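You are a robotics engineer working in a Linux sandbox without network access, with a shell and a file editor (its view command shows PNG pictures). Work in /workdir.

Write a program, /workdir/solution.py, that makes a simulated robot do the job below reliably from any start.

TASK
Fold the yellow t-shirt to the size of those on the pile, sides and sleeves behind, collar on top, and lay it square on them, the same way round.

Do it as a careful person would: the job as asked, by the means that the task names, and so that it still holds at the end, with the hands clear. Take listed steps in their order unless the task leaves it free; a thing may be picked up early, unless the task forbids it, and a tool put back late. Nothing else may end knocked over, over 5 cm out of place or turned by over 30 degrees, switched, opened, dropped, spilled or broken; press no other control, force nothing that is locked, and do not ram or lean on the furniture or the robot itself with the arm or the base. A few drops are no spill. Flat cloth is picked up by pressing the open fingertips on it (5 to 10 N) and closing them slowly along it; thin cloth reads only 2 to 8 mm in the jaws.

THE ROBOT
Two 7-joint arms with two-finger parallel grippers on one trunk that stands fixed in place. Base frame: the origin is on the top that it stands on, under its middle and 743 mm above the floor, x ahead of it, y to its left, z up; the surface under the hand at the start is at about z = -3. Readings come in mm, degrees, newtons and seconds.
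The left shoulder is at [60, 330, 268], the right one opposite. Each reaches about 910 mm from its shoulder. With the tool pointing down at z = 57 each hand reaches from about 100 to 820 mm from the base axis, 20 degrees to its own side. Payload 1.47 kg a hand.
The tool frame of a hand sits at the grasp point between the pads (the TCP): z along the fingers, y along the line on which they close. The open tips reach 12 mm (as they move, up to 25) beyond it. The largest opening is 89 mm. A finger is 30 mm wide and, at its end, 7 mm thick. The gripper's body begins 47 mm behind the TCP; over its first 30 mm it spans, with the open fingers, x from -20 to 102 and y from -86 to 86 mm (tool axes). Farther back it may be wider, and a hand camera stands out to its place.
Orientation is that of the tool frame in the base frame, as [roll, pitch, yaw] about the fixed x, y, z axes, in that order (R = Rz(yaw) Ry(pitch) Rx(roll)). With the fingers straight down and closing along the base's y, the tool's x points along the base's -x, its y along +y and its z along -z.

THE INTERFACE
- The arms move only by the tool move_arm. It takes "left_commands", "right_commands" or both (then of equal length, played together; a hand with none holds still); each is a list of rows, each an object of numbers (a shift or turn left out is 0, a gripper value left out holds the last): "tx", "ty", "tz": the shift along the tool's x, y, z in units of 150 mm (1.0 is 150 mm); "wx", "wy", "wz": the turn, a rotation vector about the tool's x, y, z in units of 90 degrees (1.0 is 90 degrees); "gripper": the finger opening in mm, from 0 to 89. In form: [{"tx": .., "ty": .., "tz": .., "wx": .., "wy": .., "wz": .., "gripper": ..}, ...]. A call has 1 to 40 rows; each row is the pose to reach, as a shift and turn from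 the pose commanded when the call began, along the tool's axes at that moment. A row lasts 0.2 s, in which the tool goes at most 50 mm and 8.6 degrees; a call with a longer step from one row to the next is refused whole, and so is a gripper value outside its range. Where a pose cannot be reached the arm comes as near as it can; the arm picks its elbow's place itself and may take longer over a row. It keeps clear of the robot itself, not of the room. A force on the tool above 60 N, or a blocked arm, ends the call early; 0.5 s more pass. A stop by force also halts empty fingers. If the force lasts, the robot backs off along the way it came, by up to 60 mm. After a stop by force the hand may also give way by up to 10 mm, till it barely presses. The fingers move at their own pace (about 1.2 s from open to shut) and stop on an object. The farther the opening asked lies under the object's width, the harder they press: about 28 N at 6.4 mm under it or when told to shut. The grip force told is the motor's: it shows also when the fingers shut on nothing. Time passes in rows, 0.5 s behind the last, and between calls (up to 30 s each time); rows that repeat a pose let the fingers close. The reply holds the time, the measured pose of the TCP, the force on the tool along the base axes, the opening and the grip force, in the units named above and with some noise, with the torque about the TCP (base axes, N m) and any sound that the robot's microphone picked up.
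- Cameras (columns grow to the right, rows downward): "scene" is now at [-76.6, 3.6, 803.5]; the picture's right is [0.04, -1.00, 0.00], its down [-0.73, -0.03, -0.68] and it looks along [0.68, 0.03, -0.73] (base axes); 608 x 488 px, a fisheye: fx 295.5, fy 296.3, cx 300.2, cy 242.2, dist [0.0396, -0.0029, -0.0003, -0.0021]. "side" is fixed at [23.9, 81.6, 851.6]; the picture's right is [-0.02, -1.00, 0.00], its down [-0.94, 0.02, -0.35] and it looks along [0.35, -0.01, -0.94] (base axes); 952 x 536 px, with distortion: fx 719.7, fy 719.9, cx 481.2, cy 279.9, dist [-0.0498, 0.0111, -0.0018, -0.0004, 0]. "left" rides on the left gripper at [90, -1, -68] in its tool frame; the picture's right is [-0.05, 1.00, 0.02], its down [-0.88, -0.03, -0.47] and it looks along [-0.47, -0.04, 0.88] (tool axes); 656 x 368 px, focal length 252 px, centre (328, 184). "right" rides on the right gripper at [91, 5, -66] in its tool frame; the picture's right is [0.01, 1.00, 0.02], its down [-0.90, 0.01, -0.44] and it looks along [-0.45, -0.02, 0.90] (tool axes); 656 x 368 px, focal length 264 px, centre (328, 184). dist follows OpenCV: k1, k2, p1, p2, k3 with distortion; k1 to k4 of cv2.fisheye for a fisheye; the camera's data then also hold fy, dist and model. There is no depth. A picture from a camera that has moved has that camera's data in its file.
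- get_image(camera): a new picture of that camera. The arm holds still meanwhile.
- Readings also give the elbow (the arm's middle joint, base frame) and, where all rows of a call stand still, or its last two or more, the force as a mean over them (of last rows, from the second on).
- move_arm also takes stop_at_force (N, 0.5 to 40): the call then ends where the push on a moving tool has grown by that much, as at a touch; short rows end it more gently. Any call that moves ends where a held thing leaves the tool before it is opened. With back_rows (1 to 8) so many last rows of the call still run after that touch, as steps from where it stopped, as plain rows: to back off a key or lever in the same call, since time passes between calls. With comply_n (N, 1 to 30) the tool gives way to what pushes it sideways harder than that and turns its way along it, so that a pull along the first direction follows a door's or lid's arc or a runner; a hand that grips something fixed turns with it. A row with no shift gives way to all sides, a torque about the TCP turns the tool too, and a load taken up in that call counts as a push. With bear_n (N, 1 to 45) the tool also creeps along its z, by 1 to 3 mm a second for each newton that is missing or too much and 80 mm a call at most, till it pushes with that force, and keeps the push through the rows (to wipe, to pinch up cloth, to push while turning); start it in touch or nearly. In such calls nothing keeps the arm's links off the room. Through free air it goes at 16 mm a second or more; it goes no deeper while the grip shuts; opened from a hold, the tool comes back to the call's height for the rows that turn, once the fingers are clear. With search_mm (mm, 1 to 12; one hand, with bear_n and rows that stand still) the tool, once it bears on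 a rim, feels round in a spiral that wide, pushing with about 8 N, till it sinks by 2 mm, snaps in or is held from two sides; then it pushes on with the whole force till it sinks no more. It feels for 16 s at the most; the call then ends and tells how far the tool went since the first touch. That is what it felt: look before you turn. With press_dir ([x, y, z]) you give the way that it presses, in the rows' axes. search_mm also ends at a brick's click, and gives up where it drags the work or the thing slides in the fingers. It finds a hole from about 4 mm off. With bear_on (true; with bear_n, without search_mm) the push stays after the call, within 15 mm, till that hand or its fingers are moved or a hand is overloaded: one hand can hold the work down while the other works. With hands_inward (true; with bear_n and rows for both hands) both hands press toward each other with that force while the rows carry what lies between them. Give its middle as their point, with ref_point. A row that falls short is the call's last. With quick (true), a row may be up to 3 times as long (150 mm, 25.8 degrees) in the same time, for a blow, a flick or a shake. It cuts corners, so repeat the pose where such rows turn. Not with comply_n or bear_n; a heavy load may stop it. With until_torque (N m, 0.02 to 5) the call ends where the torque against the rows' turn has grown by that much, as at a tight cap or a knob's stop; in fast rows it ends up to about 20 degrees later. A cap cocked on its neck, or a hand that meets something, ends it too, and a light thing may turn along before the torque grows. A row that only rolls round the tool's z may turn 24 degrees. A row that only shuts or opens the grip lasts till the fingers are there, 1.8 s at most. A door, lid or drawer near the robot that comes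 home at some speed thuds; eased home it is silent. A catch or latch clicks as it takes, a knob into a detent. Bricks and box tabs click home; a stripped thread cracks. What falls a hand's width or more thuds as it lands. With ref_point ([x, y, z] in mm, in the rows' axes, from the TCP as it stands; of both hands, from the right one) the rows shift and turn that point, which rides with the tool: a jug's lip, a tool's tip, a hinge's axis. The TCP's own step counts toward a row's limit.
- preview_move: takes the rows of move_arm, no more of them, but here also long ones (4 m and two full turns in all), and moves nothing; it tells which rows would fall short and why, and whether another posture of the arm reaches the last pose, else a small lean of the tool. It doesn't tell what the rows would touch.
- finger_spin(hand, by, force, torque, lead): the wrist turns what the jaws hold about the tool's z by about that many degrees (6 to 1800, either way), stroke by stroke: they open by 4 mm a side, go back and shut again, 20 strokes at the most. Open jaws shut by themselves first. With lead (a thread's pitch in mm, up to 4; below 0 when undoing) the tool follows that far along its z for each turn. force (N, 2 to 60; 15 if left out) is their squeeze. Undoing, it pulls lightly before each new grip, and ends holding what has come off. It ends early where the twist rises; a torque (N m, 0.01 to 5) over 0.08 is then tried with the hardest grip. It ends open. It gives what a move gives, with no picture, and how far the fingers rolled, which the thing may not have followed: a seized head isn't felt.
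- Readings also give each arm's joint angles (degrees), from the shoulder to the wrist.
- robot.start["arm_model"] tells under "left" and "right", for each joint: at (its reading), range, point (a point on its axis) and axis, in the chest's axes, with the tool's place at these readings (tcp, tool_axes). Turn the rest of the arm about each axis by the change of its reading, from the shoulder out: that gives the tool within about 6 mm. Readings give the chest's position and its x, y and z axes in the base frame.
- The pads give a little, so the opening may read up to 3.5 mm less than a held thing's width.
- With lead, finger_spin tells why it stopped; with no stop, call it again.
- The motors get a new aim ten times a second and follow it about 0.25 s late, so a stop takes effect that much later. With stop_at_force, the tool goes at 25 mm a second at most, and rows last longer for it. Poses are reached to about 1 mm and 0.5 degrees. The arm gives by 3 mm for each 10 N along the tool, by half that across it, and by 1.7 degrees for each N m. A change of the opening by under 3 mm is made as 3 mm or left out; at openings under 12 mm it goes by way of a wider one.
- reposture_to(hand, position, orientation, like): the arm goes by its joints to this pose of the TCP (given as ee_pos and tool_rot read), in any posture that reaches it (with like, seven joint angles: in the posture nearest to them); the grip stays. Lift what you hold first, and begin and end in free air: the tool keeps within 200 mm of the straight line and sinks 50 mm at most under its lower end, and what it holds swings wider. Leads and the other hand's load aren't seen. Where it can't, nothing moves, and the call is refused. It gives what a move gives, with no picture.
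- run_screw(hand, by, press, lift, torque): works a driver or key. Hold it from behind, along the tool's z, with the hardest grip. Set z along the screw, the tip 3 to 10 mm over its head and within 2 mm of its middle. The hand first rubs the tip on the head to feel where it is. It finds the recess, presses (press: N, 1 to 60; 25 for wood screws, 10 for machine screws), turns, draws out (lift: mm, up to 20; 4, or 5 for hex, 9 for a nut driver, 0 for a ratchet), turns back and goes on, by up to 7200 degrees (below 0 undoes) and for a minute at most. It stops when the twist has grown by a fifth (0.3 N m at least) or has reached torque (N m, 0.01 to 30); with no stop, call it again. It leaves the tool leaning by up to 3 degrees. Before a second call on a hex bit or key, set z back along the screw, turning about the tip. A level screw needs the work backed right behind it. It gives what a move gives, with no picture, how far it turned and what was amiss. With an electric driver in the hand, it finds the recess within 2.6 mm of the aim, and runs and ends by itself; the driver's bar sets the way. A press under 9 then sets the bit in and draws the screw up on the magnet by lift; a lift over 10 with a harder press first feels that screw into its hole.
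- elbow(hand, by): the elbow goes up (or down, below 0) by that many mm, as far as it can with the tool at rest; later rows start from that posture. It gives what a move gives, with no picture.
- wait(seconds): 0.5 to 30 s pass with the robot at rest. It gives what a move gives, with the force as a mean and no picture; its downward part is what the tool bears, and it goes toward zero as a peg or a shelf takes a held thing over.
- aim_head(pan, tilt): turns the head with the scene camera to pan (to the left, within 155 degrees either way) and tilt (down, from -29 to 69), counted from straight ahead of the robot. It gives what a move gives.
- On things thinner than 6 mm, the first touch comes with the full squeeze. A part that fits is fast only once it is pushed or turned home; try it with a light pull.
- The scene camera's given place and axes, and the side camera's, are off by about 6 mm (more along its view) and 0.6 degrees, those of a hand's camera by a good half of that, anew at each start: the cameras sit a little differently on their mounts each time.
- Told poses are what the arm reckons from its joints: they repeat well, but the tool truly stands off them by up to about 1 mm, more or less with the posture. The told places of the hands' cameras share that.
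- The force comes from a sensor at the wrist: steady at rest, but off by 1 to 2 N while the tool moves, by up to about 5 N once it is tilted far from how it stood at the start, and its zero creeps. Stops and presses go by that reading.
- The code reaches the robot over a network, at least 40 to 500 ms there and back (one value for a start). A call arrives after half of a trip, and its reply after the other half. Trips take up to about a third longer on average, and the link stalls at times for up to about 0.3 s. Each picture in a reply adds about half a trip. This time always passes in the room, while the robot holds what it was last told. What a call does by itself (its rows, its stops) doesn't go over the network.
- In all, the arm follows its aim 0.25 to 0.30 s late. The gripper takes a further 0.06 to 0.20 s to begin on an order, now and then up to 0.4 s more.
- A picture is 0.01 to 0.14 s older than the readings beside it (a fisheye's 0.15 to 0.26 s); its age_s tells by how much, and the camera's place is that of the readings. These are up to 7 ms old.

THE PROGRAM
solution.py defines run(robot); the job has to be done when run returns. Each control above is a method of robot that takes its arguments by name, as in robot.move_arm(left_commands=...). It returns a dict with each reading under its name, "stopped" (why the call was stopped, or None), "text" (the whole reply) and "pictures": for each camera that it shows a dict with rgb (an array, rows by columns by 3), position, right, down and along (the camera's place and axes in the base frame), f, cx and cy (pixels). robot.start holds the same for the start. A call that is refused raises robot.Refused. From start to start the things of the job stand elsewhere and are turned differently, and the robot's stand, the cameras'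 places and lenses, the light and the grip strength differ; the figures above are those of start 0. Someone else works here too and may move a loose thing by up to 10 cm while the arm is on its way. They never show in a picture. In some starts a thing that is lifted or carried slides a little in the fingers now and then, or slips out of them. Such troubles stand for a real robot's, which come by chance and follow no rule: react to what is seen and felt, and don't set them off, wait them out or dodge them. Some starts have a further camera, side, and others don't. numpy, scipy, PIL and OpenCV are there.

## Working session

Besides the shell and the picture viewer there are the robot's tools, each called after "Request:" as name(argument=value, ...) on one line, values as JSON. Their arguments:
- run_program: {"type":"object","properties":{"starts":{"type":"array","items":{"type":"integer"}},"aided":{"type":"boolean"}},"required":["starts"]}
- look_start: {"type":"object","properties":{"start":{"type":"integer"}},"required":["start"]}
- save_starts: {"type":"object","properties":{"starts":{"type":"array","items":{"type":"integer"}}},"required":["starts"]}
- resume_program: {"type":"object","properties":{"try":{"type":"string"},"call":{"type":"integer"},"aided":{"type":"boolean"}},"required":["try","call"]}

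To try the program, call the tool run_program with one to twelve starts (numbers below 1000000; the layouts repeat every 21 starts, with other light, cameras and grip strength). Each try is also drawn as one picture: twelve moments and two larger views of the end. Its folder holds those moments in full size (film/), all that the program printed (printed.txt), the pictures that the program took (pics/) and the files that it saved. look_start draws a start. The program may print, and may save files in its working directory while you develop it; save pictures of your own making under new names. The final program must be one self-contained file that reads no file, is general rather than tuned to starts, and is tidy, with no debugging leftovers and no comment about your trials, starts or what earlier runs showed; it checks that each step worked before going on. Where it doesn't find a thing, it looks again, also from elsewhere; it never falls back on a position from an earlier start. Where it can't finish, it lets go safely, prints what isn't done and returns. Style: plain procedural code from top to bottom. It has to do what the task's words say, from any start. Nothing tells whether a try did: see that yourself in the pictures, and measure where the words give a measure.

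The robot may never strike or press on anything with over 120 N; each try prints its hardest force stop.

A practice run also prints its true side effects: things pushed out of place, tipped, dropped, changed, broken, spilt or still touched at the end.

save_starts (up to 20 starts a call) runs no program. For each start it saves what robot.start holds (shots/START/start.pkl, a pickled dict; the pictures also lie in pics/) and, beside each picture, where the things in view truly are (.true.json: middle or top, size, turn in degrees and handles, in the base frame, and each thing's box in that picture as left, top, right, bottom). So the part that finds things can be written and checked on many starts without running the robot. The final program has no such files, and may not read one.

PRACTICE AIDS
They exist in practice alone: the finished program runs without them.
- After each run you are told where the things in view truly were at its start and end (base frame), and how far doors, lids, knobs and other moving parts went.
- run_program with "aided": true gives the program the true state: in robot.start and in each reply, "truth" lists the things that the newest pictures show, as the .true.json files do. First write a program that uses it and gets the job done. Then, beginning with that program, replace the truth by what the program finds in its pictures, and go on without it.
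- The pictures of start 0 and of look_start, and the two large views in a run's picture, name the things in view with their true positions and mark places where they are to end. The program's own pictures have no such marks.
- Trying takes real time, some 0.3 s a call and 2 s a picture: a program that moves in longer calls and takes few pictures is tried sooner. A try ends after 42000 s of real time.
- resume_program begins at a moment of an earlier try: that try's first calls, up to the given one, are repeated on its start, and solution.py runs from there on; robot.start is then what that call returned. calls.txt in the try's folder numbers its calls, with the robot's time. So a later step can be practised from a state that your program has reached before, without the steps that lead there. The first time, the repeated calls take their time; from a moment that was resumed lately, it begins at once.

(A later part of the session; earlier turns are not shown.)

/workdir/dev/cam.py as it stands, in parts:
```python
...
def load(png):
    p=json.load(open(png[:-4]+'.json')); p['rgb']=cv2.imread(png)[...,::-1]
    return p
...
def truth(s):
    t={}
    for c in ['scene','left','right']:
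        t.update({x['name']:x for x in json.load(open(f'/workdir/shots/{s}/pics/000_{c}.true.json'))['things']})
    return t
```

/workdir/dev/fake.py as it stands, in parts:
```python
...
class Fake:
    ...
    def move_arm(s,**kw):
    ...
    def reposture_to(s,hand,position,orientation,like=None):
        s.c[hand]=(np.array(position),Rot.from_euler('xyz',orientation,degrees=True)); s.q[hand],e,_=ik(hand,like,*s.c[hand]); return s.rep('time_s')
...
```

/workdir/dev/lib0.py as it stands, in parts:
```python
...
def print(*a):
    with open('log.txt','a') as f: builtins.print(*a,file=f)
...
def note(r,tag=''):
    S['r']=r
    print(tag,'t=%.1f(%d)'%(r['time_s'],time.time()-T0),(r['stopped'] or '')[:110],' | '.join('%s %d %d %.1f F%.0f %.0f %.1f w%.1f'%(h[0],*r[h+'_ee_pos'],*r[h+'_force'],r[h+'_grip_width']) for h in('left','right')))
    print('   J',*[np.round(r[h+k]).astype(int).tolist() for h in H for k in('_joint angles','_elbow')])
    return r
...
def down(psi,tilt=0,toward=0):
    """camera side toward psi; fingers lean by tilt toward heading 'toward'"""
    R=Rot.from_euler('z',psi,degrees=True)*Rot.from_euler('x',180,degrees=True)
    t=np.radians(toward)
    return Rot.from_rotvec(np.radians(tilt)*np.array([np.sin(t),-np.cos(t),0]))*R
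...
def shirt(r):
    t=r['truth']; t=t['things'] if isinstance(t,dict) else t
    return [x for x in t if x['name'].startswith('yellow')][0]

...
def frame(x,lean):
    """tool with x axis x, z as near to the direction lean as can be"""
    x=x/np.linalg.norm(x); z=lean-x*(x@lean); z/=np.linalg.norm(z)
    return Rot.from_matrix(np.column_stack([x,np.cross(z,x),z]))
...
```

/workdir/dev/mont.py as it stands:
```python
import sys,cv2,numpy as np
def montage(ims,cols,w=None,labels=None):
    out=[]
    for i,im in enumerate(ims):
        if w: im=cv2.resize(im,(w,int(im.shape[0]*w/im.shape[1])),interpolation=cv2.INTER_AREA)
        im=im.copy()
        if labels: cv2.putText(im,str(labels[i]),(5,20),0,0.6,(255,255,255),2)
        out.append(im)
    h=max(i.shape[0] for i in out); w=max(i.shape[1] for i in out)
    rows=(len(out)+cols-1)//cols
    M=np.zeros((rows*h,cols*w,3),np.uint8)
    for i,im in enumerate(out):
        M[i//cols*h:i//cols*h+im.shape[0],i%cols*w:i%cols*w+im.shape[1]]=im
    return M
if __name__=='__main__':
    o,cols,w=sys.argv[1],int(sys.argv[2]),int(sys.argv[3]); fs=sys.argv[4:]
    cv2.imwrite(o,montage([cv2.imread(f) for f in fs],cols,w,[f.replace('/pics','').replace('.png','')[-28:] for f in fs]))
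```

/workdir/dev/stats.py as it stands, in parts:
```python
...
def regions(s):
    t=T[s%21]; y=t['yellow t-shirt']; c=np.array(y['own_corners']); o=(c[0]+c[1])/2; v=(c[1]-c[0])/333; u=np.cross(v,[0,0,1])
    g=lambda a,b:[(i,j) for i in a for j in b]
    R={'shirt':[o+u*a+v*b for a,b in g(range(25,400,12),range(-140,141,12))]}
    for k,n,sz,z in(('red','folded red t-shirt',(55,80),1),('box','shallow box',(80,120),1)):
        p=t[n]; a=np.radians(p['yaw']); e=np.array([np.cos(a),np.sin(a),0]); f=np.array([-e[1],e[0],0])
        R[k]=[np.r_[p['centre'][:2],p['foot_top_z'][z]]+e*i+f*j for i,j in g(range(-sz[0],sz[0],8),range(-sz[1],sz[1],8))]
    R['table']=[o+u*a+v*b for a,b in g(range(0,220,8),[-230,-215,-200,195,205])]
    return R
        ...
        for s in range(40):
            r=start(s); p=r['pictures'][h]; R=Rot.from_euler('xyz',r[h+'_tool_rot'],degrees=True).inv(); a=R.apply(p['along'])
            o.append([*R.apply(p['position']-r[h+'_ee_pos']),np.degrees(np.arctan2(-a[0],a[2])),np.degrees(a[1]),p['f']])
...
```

View /workdir/dev/m1.png

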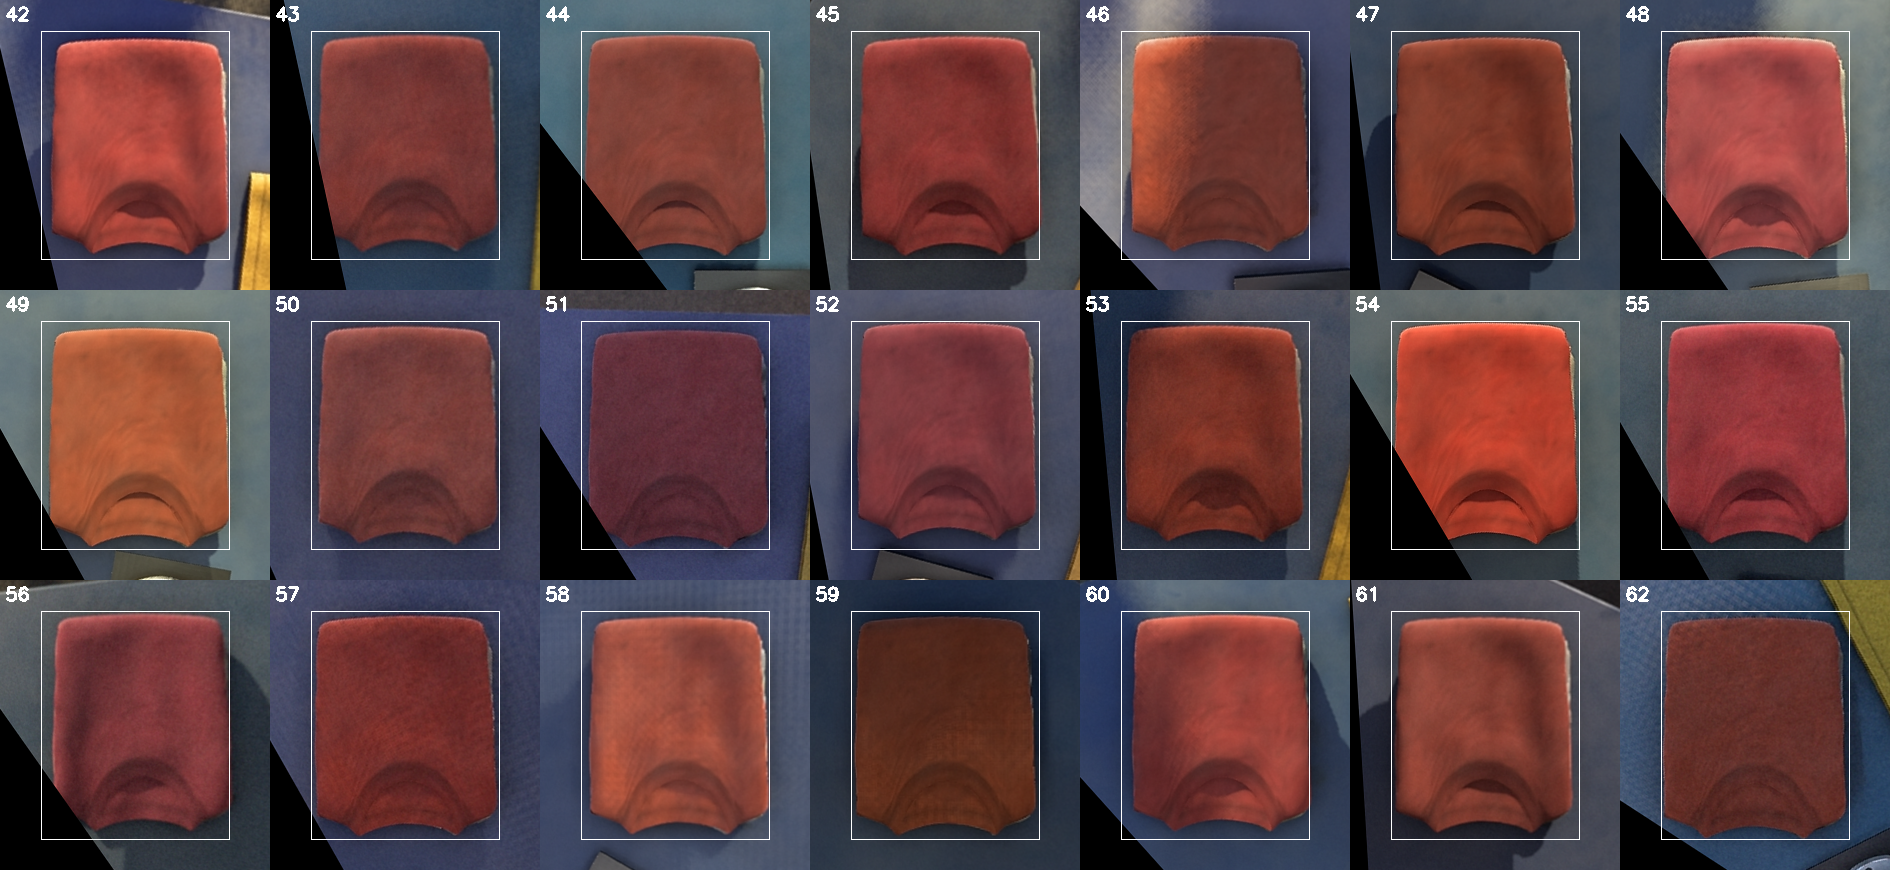

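```bash
cd /workdir; for s in 009_start49 009_start44 009_start52 010_start62; do grep "   J" runs/$s/log.txt | sed -n 4,8p | cut -c1-70; echo; done; cat runs/009_start49/pics/005_left.json; cat runs/009_start49/calls.txt | cut -c1-150; grep -h -E "bear|shut|pull|arc|open" runs/006_start11/log.txt | cut -c1-130
```

```text
   J [-15, -39, 19, 140, -3, 88, 125] [-76, 275, 527] [13, -11, 0, 118
   J [-15, -32, -2, 166, -2, 46, 91] [-47, 304, 545] [13, -11, 0, 118,
   J [-15, -22, -2, 169, -2, 32, 91] [3, 317, 560] [13, -11, 0, 118, 0
   J [-15, -42, -1, 154, -1, 68, 91] [-91, 289, 521] [13, -11, 0, 118,
   J [14, -11, 0, 118, 0, 73, 13] [56, 331, 566] [13, -11, 1, 118, 0, 

   J [-18, -35, 17, 139, -5, 86, 128] [-56, 277, 537] [13, -11, 1, 118
   J [-17, -27, -5, 164, -3, 43, 92] [-24, 309, 553] [13, -11, 1, 118,
   J [-17, -16, -5, 166, -3, 30, 92] [30, 325, 564] [13, -11, 1, 118, 
   J [-18, -38, -3, 153, -2, 65, 92] [-72, 290, 532] [13, -11, 1, 118,
   J [14, -11, 0, 119, 0, 72, 14] [56, 330, 566] [13, -11, 1, 118, 0, 

   J [-10, -38, 22, 140, -1, 86, 124] [-76, 286, 529] [13, -11, 0, 118
   J [-9, -29, 2, 165, 1, 44, 89] [-33, 314, 550] [13, -11, 0, 118, 0,
   J [-9, -18, 3, 168, 2, 30, 89] [21, 321, 563] [13, -11, 0, 118, 0, 
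   J [-10, -40, 2, 154, 2, 66, 88] [-84, 304, 527] [13, -11, 0, 118, 0
   J [14, -11, 0, 118, 0, 73, 14] [55, 331, 566] [13, -11, 0, 118, 0, 

   J [-12, -33, 21, 136, -4, 85, 125] [-52, 287, 541] [17, -11, -3, 11
   J [-11, -23, 1, 160, 1, 43, 89] [-6, 316, 558] [17, -11, -3, 118, -
   J [-11, -14, 2, 163, 1, 31, 90] [42, 325, 565] [17, -11, -3, 118, -
   J [-12, -34, 2, 150, 1, 64, 89] [-60, 304, 539] [17, -11, -3, 118, 
   J [12, -11, 2, 119, 0, 72, 13] [54, 330, 566] [17, -11, -3, 118, -1

{"position": [562.4, 230.6, 358.3], "right": [0.0553, -0.9954, -0.0785], "down": [-0.8576, -0.0875, 0.5069], "along": [-0.5114, 0.0392, -0.8584], "f": 307.7, "cx": 328.0, "cy": 184.0, "age_s": 0.119}1 1.2 s aim_head
2 5.1 s reposture_to
3 9.0 s reposture_to
4 9.1 s get_image
5 9.3 s get_image
6 9.5 s get_image
7 13.4 s move_arm
8 13.7 s get_image
9 15.3 s move_arm
10 18.4 s move_arm
11 19.8 s move_arm
12 23.3 s move_arm
bear t=16.3(28)  l 436 175 22.4 F-2 1 8.9 w40.4 | r 541 -117 21.4 F-2 -1 8.2 w41.2
shut t=19.0(55)  l 418 173 22.9 F0 0 7.8 w3.2 | r 526 -128 22.4 F-0 1 7.4 w3.2
pull t=22.1(97)  l 562 190 26.2 F-0 -0 0.1 w3.2 | r 662 -120 23.9 F-0 0 0.5 w3.2
arc t=26.0(143)  l 452 178 31.6 F0 -0 0.8 w3.2 | r 418 -142 30.4 F0 0 1.5 w3.2
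open t=28.6(159)  l 408 173 105.4 F-0 0 0.2 w36.0 | r 375 -146 105.5 F0 0 0.2 w36.0
bear t=42.3(182)  l 272 176 21.6 F0 2 7.9 w40.8 | r 206 -128 21.6 F0 -1 7.5 w40.8
shut t=45.0(207)  l 291 177 23.4 F-2 -0 5.4 w4.4 | r 223 -137 22.6 F-1 1 5.8 w3.6
arc t=49.9(326)  l 398 180 31.6 F-0 0 1.0 w4.0 | r 467 -135 31.7 F0 -0 1.0 w3.6
open t=52.7(356)  l 441 180 105.1 F-0 0 0.1 w36.0 | r 511 -134 105.6 F0 0 0.4 w35.6
bear t=67.5(380)  l 430 420 279.5 F0 -0 0.1 w36.0 | r 427 187 20.4 F0 -1 4.6 w57.2
shut t=71.0(408)  l 430 420 279.5 F0 -0 -0.1 w36.0 | r 429 161 23.6 F0 2 6.8 w4.0
arc t=75.3(449)  l 430 420 279.5 F0 -0 0.2 w36.0 | r 435 -8 182.4 F0 -0 0.0 w4.0
arc t=78.6(483)  l 430 420 279.5 F0 -0 0.0 w36.0 | r 443 -180 42.8 F0 -0 0.3 w4.0
open t=81.4(510)  l 430 420 279.4 F0 -0 0.1 w36.0 | r 446 -224 117.2 F0 0 -0.2 w49.6
```

```bash
cd /workdir/dev; cat > p1_base.py <<'EOF'
"""Fold the yellow t-shirt to the size of those on the pile and lay it on them.

The shirt lies face down. Both hands fold its far side and then its near side
onto its back, and one hand folds the hem up to the collar. The packet is then
lifted by its fold and draped onto the pile, which turns it collar side up.

Lengths are in mm and angles in degrees. A pose on the table is (x, y, heading);
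in a shirt's own frame u runs toward the collar and v across it.
"""
import cv2
import numpy as np
from scipy.spatial.transform import Rotation, Slerp

HANDS = ('left', 'right')
UP = np.array([0.0, 0.0, 1.0])
SHOULDER = {'left': np.array([60.0, 330.0, 0.0]), 'right': np.array([60.0, -330.0, 0.0])}
POSTURE = [10, -15, 4, 118, 1, 77, 13]   # elbow up, clear of what is behind the robot
TIP = 24                                 # from the TCP to the fingertips
LOOKOUTS = [(500, 230, 290), (470, 380, 340), (400, 200, 360)]   # x, |y|, z of the hands

# Half of a t-shirt's outline as (u, v), from the middle of the shirt.
HEM, COLLAR = -226, 226
OPEN_SIDE = [(HEM, 167), (38, 168), (23, 205), (114, 261), (185, 142)]
NECK = [(216, 66), (COLLAR, 54), (215, 28), (211, 1)]

CELL = 5                                 # of the map of the table
MAP = np.dstack(np.meshgrid(np.arange(-100, 751, CELL), np.arange(-700, 701, CELL), indexing='ij'))

reading = {}                             # the robot's latest reply


class Trouble(Exception):
    """The job cannot go on."""


class Retry(Exception):
    """A step failed in a way that a fresh look may mend."""


# ---------------------------------------------------------------- geometry

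def direction(heading):
    return np.array([np.cos(np.radians(heading)), np.sin(np.radians(heading)), 0.0])


def heading_of(vector):
    return np.degrees(np.arctan2(vector[1], vector[0]))


def unit(vector):
    return np.asarray(vector, float) / np.linalg.norm(vector)


def turned(vectors, heading):
    """Level vectors, given in a frame with that heading, in the base frame."""
    return np.asarray(vectors, float)[..., :2] @ [direction(heading), direction(heading + 90)]


def placed(points, pose, z=0.0):
    return turned(points, pose[2]) + [pose[0], pose[1], z]


def reach_of(hand, points):
    return np.linalg.norm((points - SHOULDER[hand])[..., :2], axis=-1)


def nearer_hand(point):
    """The hand on the point's side, then the other one."""
    return HANDS if point[1] > 0 else HANDS[::-1]


def tool(camera_side, toward=UP, lean=0.0):
    """Fingers down, swung about the camera side by lean so that they point toward a side."""
    x = unit(camera_side)
    z = toward * np.sin(np.radians(lean)) - UP * np.cos(np.radians(lean))
    z = unit(z - x * (x @ z))
    return Rotation.from_matrix(np.column_stack([x, np.cross(z, x), z]))


def outline(plus_side, minus_side):
    return np.vstack([plus_side + NECK, np.array(minus_side + NECK)[::-1] * [1, -1]]).astype(float)


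def packet_outline(length, width):
    """A folded shirt about its own middle."""
    side = [(COLLAR - length, width / 2 - 3), (205, width / 2 + 3)]
    return outline(side, side) - [COLLAR - length / 2, 0]


def border(shape):
    """Points all round an outline, and the outward normal at each."""
    points, normals = [], []
    for a, b in zip(shape, np.roll(shape, -1, axis=0)):
        count = int(np.linalg.norm(b - a) / 6)
        points += [a + (b - a) * (i + 0.5) / count for i in range(count)]
        normals += [unit([a[1] - b[1], b[0] - a[0]])] * count
    return np.array(points), np.array(normals)


# ------------------------------------------------------------------ motion
# A waypoint is (fingertips' place, orientation, opening or None).

def where(hand):
    rotation = Rotation.from_euler('xyz', reading[hand + '_tool_rot'], degrees=True)
    return reading[hand + '_ee_pos'] + rotation.apply([0, 0, TIP]), rotation, None


def row(hand, waypoint):
    tips, rotation, opening = waypoint
    back = where(hand)[1].inv()
    shift = back.apply(tips - rotation.apply([0, 0, TIP]) - reading[hand + '_ee_pos']) / 150
    turn = (back * rotation).as_rotvec(degrees=True) / 90
    command = dict(zip(('tx', 'ty', 'tz', 'wx', 'wy', 'wz'), map(float, [*shift, *turn])))
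    if opening is not None:
        command['gripper'] = float(opening)
    return command


def play(robot, paths, **options):
    """Run the hands' waypoints, one a row. Tells whether they all ran."""
    count = max(map(len, paths.values()))
    for first in range(0, count, 40):
        rows = range(first, min(first + 40, count))
        commands = {hand + '_commands': [row(hand, path[min(i, len(path) - 1)]) for i in rows]
                    for hand, path in paths.items()}
        reading.update(robot.move_arm(**commands, **options))
        if reading['stopped'] or 'out of reach' in reading['text']:
            return False
    return True


def rows_needed(a, b, step):
    turn = np.degrees((a[1].inv() * b[1]).magnitude())
    return int(max(np.linalg.norm(b[0] - a[0]) / step, turn / 7)) + 1


def line(a, b, count):
    turn = Slerp([0, 1], Rotation.concatenate([a[1], b[1]]))
    return [(a[0] + (b[0] - a[0]) * t, turn(t), b[2]) for t in np.arange(1, count + 1) / count]


def go(robot, routes, step=40, **options):
    """Take the hands together through their waypoints, by at most step mm a row."""
    paths = {hand: [where(hand)] for hand in routes}
    for leg in zip(*routes.values()):
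        count = max(rows_needed(paths[hand][-1], end, step) for hand, end in zip(routes, leg))
        for hand, end in zip(routes, leg):
            paths[hand] += line(paths[hand][-1], end, count)
    return play(robot, {hand: path[1:] + path[-1:] for hand, path in paths.items()}, **options)


def lookout(hand, number=0):
    x, y, z = LOOKOUTS[number]
    return np.array([x, y * np.sign(SHOULDER[hand][1]), z - TIP]), tool(direction(0)), 60


def set_posture(robot, hand, number=0):
    tips, rotation, _ = lookout(hand, number)
    try:
        reading.update(robot.reposture_to(
            hand=hand, position=(tips + UP * TIP).tolist(),
            orientation=rotation.as_euler('xyz', degrees=True).tolist(), like=POSTURE))
    except robot.Refused:
        return False
    return not reading['stopped']


def stand_back(robot, number=0):
    go(robot, {hand: [lookout(hand, number)] for hand in HANDS})
    for hand in HANDS:
        if abs(reading[hand + '_joint angles'][2] - POSTURE[2]) > 8:
            set_posture(robot, hand, number)


def holding(hand):
    return 0.8 < reading[hand + '_grip_width'] < 20


EOF
cat > p2_vision.py <<'EOF'
# ------------------------------------------------------------------ vision

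def pixels(view, points):
    """Columns and rows at which points of the base frame show in a picture."""
    x, y, z = (np.dot(points - view['position'], view[axis]) for axis in ('right', 'down', 'along'))
    if view.get('model') == 'fisheye':
        radius = np.hypot(x, y) + 1e-9
        angle = np.arctan2(radius, z)
        scale = angle * np.polyval([*view['dist'][::-1], 1], angle ** 2) / radius
    else:
        scale = 1 / np.maximum(z, 1)
    return view['f'] * x * scale + view['cx'], view.get('fy', view['f']) * y * scale + view['cy']


def finger_mask(view, hand):
    mask = np.zeros(view['rgb'].shape[:2], np.uint8)
    gap = reading[hand + '_grip_width'] / 2
    corners = [(x * width, y, z) for x in (-1, 1) for width, y, z in (
        (19, gap - 5, 28), (19, gap + 14, 28), (22, gap + 34, -12), (30, gap - 12, -47), (30, 90, -47))]
    for side in (-1, 1):
        points = reading[hand + '_ee_pos'] + where(hand)[1].apply(np.multiply(corners, [1, side, 1]))
        cv2.fillConvexPoly(mask, cv2.convexHull(np.column_stack(pixels(view, points)).astype(np.int32)), 1)
    return mask > 0


def look(robot, camera):
    """A picture with maps of how yellow, red and warm it is; NaN behind the fingers."""
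    reading.update(robot.get_image(camera=camera))
    view = dict(reading['pictures'][camera])
    light = np.log(cv2.GaussianBlur(view['rgb'].astype(np.float32), (0, 0), 0.8) + 8)
    if camera in HANDS:
        light[finger_mask(view, camera)] = np.nan
    red_green, green_blue = light[..., 0] - light[..., 1], light[..., 1] - light[..., 2]
    view['yellow'] = green_blue - 0.6 * np.abs(red_green)
    view['red'] = red_green - 0.5 * np.maximum(green_blue, 0)
    view['warm'] = red_green + green_blue
    return view


def sample(view, colour, points, z):
    """The colour map at a 2D array of places at height z; NaN where they are not in view."""
    columns, rows = pixels(view, np.dstack([points[..., :2], np.full(points.shape[:2], z)]))
    return cv2.remap(view[colour], columns.astype(np.float32), rows.astype(np.float32),
                     cv2.INTER_LINEAR, borderValue=np.nan)


def threshold(values):
    """Parts cloth from background, by the cloth's own colour in this picture."""
    strong = values[values > 0.3]
    return np.clip(0.42 * np.percentile(strong, 70), 0.18, 0.4) if strong.size else 0.3


def cloth_map(views, colour, z):
    """Votes on the table's map: 1 where the views show the colour, -1 where they don't."""
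    votes = []
    for view in views:
        values = sample(view, colour, MAP, z)
        votes.append(np.clip(3 * (values / threshold(values) - 1.15), -1, 1))
    return (np.nansum(votes, axis=0) / np.maximum(np.isfinite(votes).sum(axis=0), 1)).astype(np.float32)


def search(votes, shape, headings):
    """Where an outline covers the most cloth and has the least round it: (area in mm2, pose)."""
    best = (-np.inf, None)
    half = int(np.linalg.norm(shape, axis=1).max() / CELL) + 6
    padded = np.pad(votes, half)
    for heading in headings:
        stamp = np.zeros((2 * half + 1,) * 2, np.float32)
        cv2.fillPoly(stamp, [np.round(turned(shape, heading)[:, 1::-1] / CELL + half).astype(np.int32)], 1)
        rim = cv2.dilate(stamp, np.ones((9, 9))) - stamp
        scores = (cv2.matchTemplate(padded, stamp, cv2.TM_CCORR)
                  - cv2.matchTemplate(np.maximum(padded, 0), rim, cv2.TM_CCORR)) * CELL ** 2
        cell = np.unravel_index(scores.argmax(), scores.shape)
        if scores[cell] > best[0]:
            best = (scores[cell], np.array([*MAP[cell], heading], float))
    return best


def edge_offsets(view, colour, points, normals, z, span):
    """How far the cloth's edge lies outside each point: +-span if farther, NaN if hidden."""
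    steps = np.arange(-span, span) + 0.5
    values = sample(view, colour, points[:, None] + normals[:, None] * steps[:, None], z)
    gain = np.cumsum(np.where(values > threshold(values), 1, -1), axis=1)
    offsets = np.pad(gain, ((0, 0), (1, 0))).argmax(axis=1) - float(span)
    return np.where(np.isnan(values).any(axis=1), np.nan, offsets)


def fit(views, colour, edge, pose, z, freedom):
    """Fit border points to the cloth's edge: shift them (freedom 2), turn (3) and stretch (5).

    Gives the pose, the stretch along u and v, and what is left of the offsets at the points.
    """
    points, normals = edge
    state = np.array([*pose, 1.0, 1.0])
    damping = np.array([0.5, 0.5, 2, 2e4, 2e4])[:freedom]
    for span in (28, 20, 16, 16, 16, 16):
        arms, ways = turned(points * state[3:], state[2]), turned(normals, state[2])
        offsets = np.array([edge_offsets(view, colour, arms + [*state[:2], 0], ways, z, span) for view in views])
        slopes = np.column_stack([ways[:, :2], np.radians(np.cross(arms, ways)[:, 2]), points * normals])[:, :freedom]
        known = np.nan_to_num(offsets, nan=span)
        weights = (np.abs(known) < span) / (1 + (known * 4 / span) ** 2)
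        state[:freedom] += np.linalg.solve(slopes.T * weights.sum(axis=0) @ slopes + np.diag(damping),
                                           slopes.T @ (weights * known).sum(axis=0))
    clearest = np.nan_to_num(np.abs(offsets), nan=np.inf).argmin(axis=0)
    return state[:3], state[3:], offsets[clearest, np.arange(len(points))]


def agreement(offsets, within=12):
    """The share of an outline that lies on the cloth's edge; half of it may be hidden."""
    return np.sum(np.abs(offsets) < within) / max(np.isfinite(offsets).sum(), len(offsets) / 2)


EOF
cat > off.py <<'EOF'
"""offline helpers: run the program's vision on saved pictures"""
import glob,re,os,pickle
from cam import load,top,grid,truth,project
from mont import montage
for f in sorted(glob.glob('/workdir/dev/p[0-9]_*.py')): exec(compile(open(f).read(),f,'exec'))
T={s:{**truth(s+21 if s<19 else s),**truth(s)} for s in range(21)}
class Still:
    def __init__(s,r): s.r=r
    def get_image(s,camera): return s.r
def Rc(p): return Rotation.from_matrix(np.column_stack([p['right'],p['down'],p['along']]))
def view_of(f,w=89):
    p=load(f); cam=f.split('_')[-1][:-4]; r={'pictures':{cam:p}}; p['file']=f
    if cam in HANDS:
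        d=os.path.dirname(os.path.dirname(f))
        if os.path.exists(d+'/pics.pkl'):
            r.update(min([q for q in pickle.load(open(d+'/pics.pkl','rb')) if q['camera']==cam],key=lambda q:np.linalg.norm(np.subtract(q['position'],p['position']))))
        else:
            q=load(sorted(glob.glob(os.path.dirname(f)+f'/*_{cam}.png'))[1]); R0=tool(direction(0)); t0=np.array([470,230 if cam=='left' else -230,290])
            D=Rc(p)*Rc(q).inv()
            r.update({cam+'_ee_pos':p['position']+D.apply(t0-q['position']),cam+'_tool_rot':(D*R0).as_euler('xyz',degrees=True),cam+'_grip_width':w})
    return look(Still(r),cam)
def true_pose(s):
    t=T[s%21]['yellow t-shirt']; c=np.array(t['own_corners']); h=heading_of(c[1]-c[0])-90
    return np.array([*((c[0]+c[1])/2+direction(h)*226)[:2],h]),t['centre'][2]-2
def draw(v,shape,pose,z,colour='yellow'):
    im=np.ascontiguousarray(v['rgb'][...,::-1]); im[np.isnan(v['yellow'])]//=2; im[np.isnan(v['yellow']),0]+=60
    for a,b in zip(*pixels(v,placed(border(shape)[0],pose,z))):
        if abs(a)<2e3 and abs(b)<2e3: cv2.circle(im,(int(round(a)),int(round(b))),1,(255,0,255),-1)
    return im
EOF
cat > t1.py <<'EOF'
from off import *; import time
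ims=[]
for d in sorted(glob.glob('../runs/009_*')+glob.glob('../runs/010_*')):
    s=int(d.split('start')[1]); V=[view_of(sorted(glob.glob(d+f'/pics/*{c}.png'))[1]) for c in('left','right','scene')]
    t0=time.time(); sh=outline(OPEN_SIDE,OPEN_SIDE); tp,z=true_pose(s)
    sc,p=search(cloth_map(V,'yellow',0),sh,range(-180,180,5))
    q,st,off=fit(V[:2],'yellow',border(sh),p,0,5)
    pk=packet_outline(218,170); sc2,p2=search(cloth_map(V,'red',30),pk,range(90,270,6))
    t=T[s%21]['folded red t-shirt']; tq=np.array([*t['centre'][:2],t['yaw']+90]); W=view_of(sorted(glob.glob(d+'/pics/*left.png'))[-1]); zp=t['foot_top_z'][1]-8
    q2,st2,off2=fit([W],'red',border(pk),p2,zp,5); q3,st3,off3=fit([W],'red',border(pk),p2+[0,0,180],zp,5)
    print(s,int(sc/1000),(p-tp).round(),(q-tp).round(1),st.round(3),'z',z,'%.2f %.2f'%(agreement(off),agreement(off,4)),'| pile',int(sc2/1000),(p2-tq).round(),(q2-tq).round(1),(st2*[218,170]).round(),'%.1f %.1f'%(np.nanmean(abs(off2)),np.nanmean(abs(off3))),'%.1fs'%(time.time()-t0))
    if s in(42,49,56): ims+=[draw(v,sh*st,q,0) for v in V[:2]]+[draw(W,pk*st2,q2,zp)]
cv2.imwrite('m1.png',montage(ims,3))
EOF
python3 t1.py
```

```text
42 144 [ 7.  7. -2.] [1.1 3.8 0. ] [0.998 0.982] z -3.0 1.00 0.89 | pile 33 [ 4.  9. -1.] [-1.2 -3.8  0.6] [220. 174.] 2.1 3.9 0.3s
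43 143 [ 1.  5. -2.] [ 7.   3.6 -0.4] [0.986 0.979] z -8.0 1.00 0.89 | pile 33 [ 0. -2.  5.] [ 0.9 -1.7  1.5] [219. 173.] 1.9 3.2 0.3s
44 148 [6. 4. 1.] [-0.   5.  -0.2] [0.989 1.002] z -5.0 1.00 0.88 | pile 27 [4. 5. 0.] [-1.7  0.4  0.6] [222. 177.] 1.6 3.5 0.3s
45 152 [ 2.  1. -0.] [-1.9  3.1 -0. ] [0.996 1.004] z -2.0 1.00 0.99 | pile 31 [-1. -4.  3.] [ 0.6 -3.7  1.6] [221. 176.] 2.0 4.3 0.3s
46 141 [11.  3.  2.] [ 5.4  2.4 -0.5] [0.984 0.972] z -8.0 1.00 0.89 | pile 30 [11.  0. -2.] [ 0.3 -3.6  1.1] [217. 175.] 2.0 4.1 0.3s
47 145 [4. 3. 1.] [-4.6  5.6 -0.1] [0.994 1.049] z -7.0 0.91 0.85 | pile 31 [3. 1. 4.] [-2.9  1.   1.6] [221. 176.] 1.9 4.3 0.3s
48 147 [11.  1.  2.] [ 0.2  4.2 -0.5] [1.005 1.   ] z -2.0 1.00 0.93 | pile 32 [6. 6. 1.] [-5.7  1.1  1.3] [222. 180.] 1.6 3.6 0.3s
49 150 [8. 9. 2.] [-3.6  5.9 -0.3] [0.998 1.01 ] z 0.0 1.00 0.88 | pile 25 [ 3. 14.  2.] [-3.6 -3.4  0.7] [221. 176.] 1.6 3.7 0.3s
50 148 [8. 5. 0.] [0.2 3.5 0.2] [0.994 0.986] z -2.0 1.00 0.93 | pile 34 [1. 3. 1.] [-0.1 -2.   0.3] [220. 176.] 1.9 4.0 0.3s
51 150 [-1.  6. -1.] [ 1.5  6.3 -0.2] [0.993 0.993] z 0.0 1.00 0.92 | pile 34 [ 3.  2. -2.] [-5.  -2.8  0.3] [220. 176.] 1.6 3.5 0.3s
52 140 [ 4.  7. -2.] [ 5.1  4.5 -0.3] [0.975 0.976] z -7.0 1.00 0.88 | pile 30 [ 2. -2.  3.] [3.5 0.3 0.5] [219. 174.] 1.8 3.9 0.3s
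53 145 [-1. -2.  1.] [ 5.   3.5 -0.3] [0.988 0.976] z -4.0 1.00 0.87 | pile 32 [ 1. -6.  4.] [0.2 2.7 0.7] [219. 174.] 1.9 4.0 0.3s
54 149 [-6.  4. -3.] [-2.6  2.7 -0.7] [0.999 1.019] z -6.0 0.99 0.90 | pile 34 [-8.  8.  0.] [-0.5  0.4  1. ] [225. 179.] 1.7 3.2 0.3s
55 146 [-4.  1. -2.] [ 2.9  1.5 -0.2] [0.99  0.996] z -7.0 0.99 0.89 | pile 33 [-7. -1.  6.] [ 0.7 -0.2  1.1] [223. 178.] 1.6 3.5 0.3s
56 146 [-4.  1.  2.] [ 0.1  4.  -0.2] [0.996 1.001] z -7.0 1.00 0.85 | pile 32 [-15.  -6.   3.] [ 1.1 -5.8  1. ] [221. 176.] 1.8 3.6 0.3s
57 147 [ 3.  5. -2.] [ 1.   1.7 -0.3] [0.991 1.009] z -3.0 0.99 0.86 | pile 33 [0. 5. 1.] [-1.8  0.9  1.6] [223. 178.] 1.8 3.8 0.3s
58 149 [-1.  1. -0.] [5.5 0.7 0.2] [1.004 0.993] z -3.0 1.00 0.89 | pile 34 [2. 1. 0.] [ 0.4 -2.9  1. ] [220. 176.] 1.9 4.1 0.3s
59 148 [2. 4. 2.] [0.7 4.2 0.1] [0.992 0.995] z -6.0 1.00 0.81 | pile 33 [-6. -4.  1.] [-2.3 -0.2  1. ] [220. 178.] 1.9 4.0 0.3s
60 143 [ 1.  1. -2.] [ 2.4  5.1 -0.4] [0.979 0.984] z -6.0 1.00 0.78 | pile 33 [-1.  3.  2.] [-1.1 -5.3  1.2] [218. 175.] 1.8 3.9 0.3s
61 145 [ 0. 12. -3.] [-2.7  7.3 -0.6] [0.989 1.025] z -3.0 0.94 0.86 | pile 33 [-6.  6. -1.] [-2.   2.1  0.5] [219. 174.] 2.0 4.1 0.3s
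62 149 [-1. -0. -1.] [-0.1  2.8 -0.7] [1.001 1.002] z -2.0 0.99 0.81 | pile 33 [-9.  4.  3.] [-3.   3.5  0.7] [223. 179.] 1.6 3.7 0.3s
```

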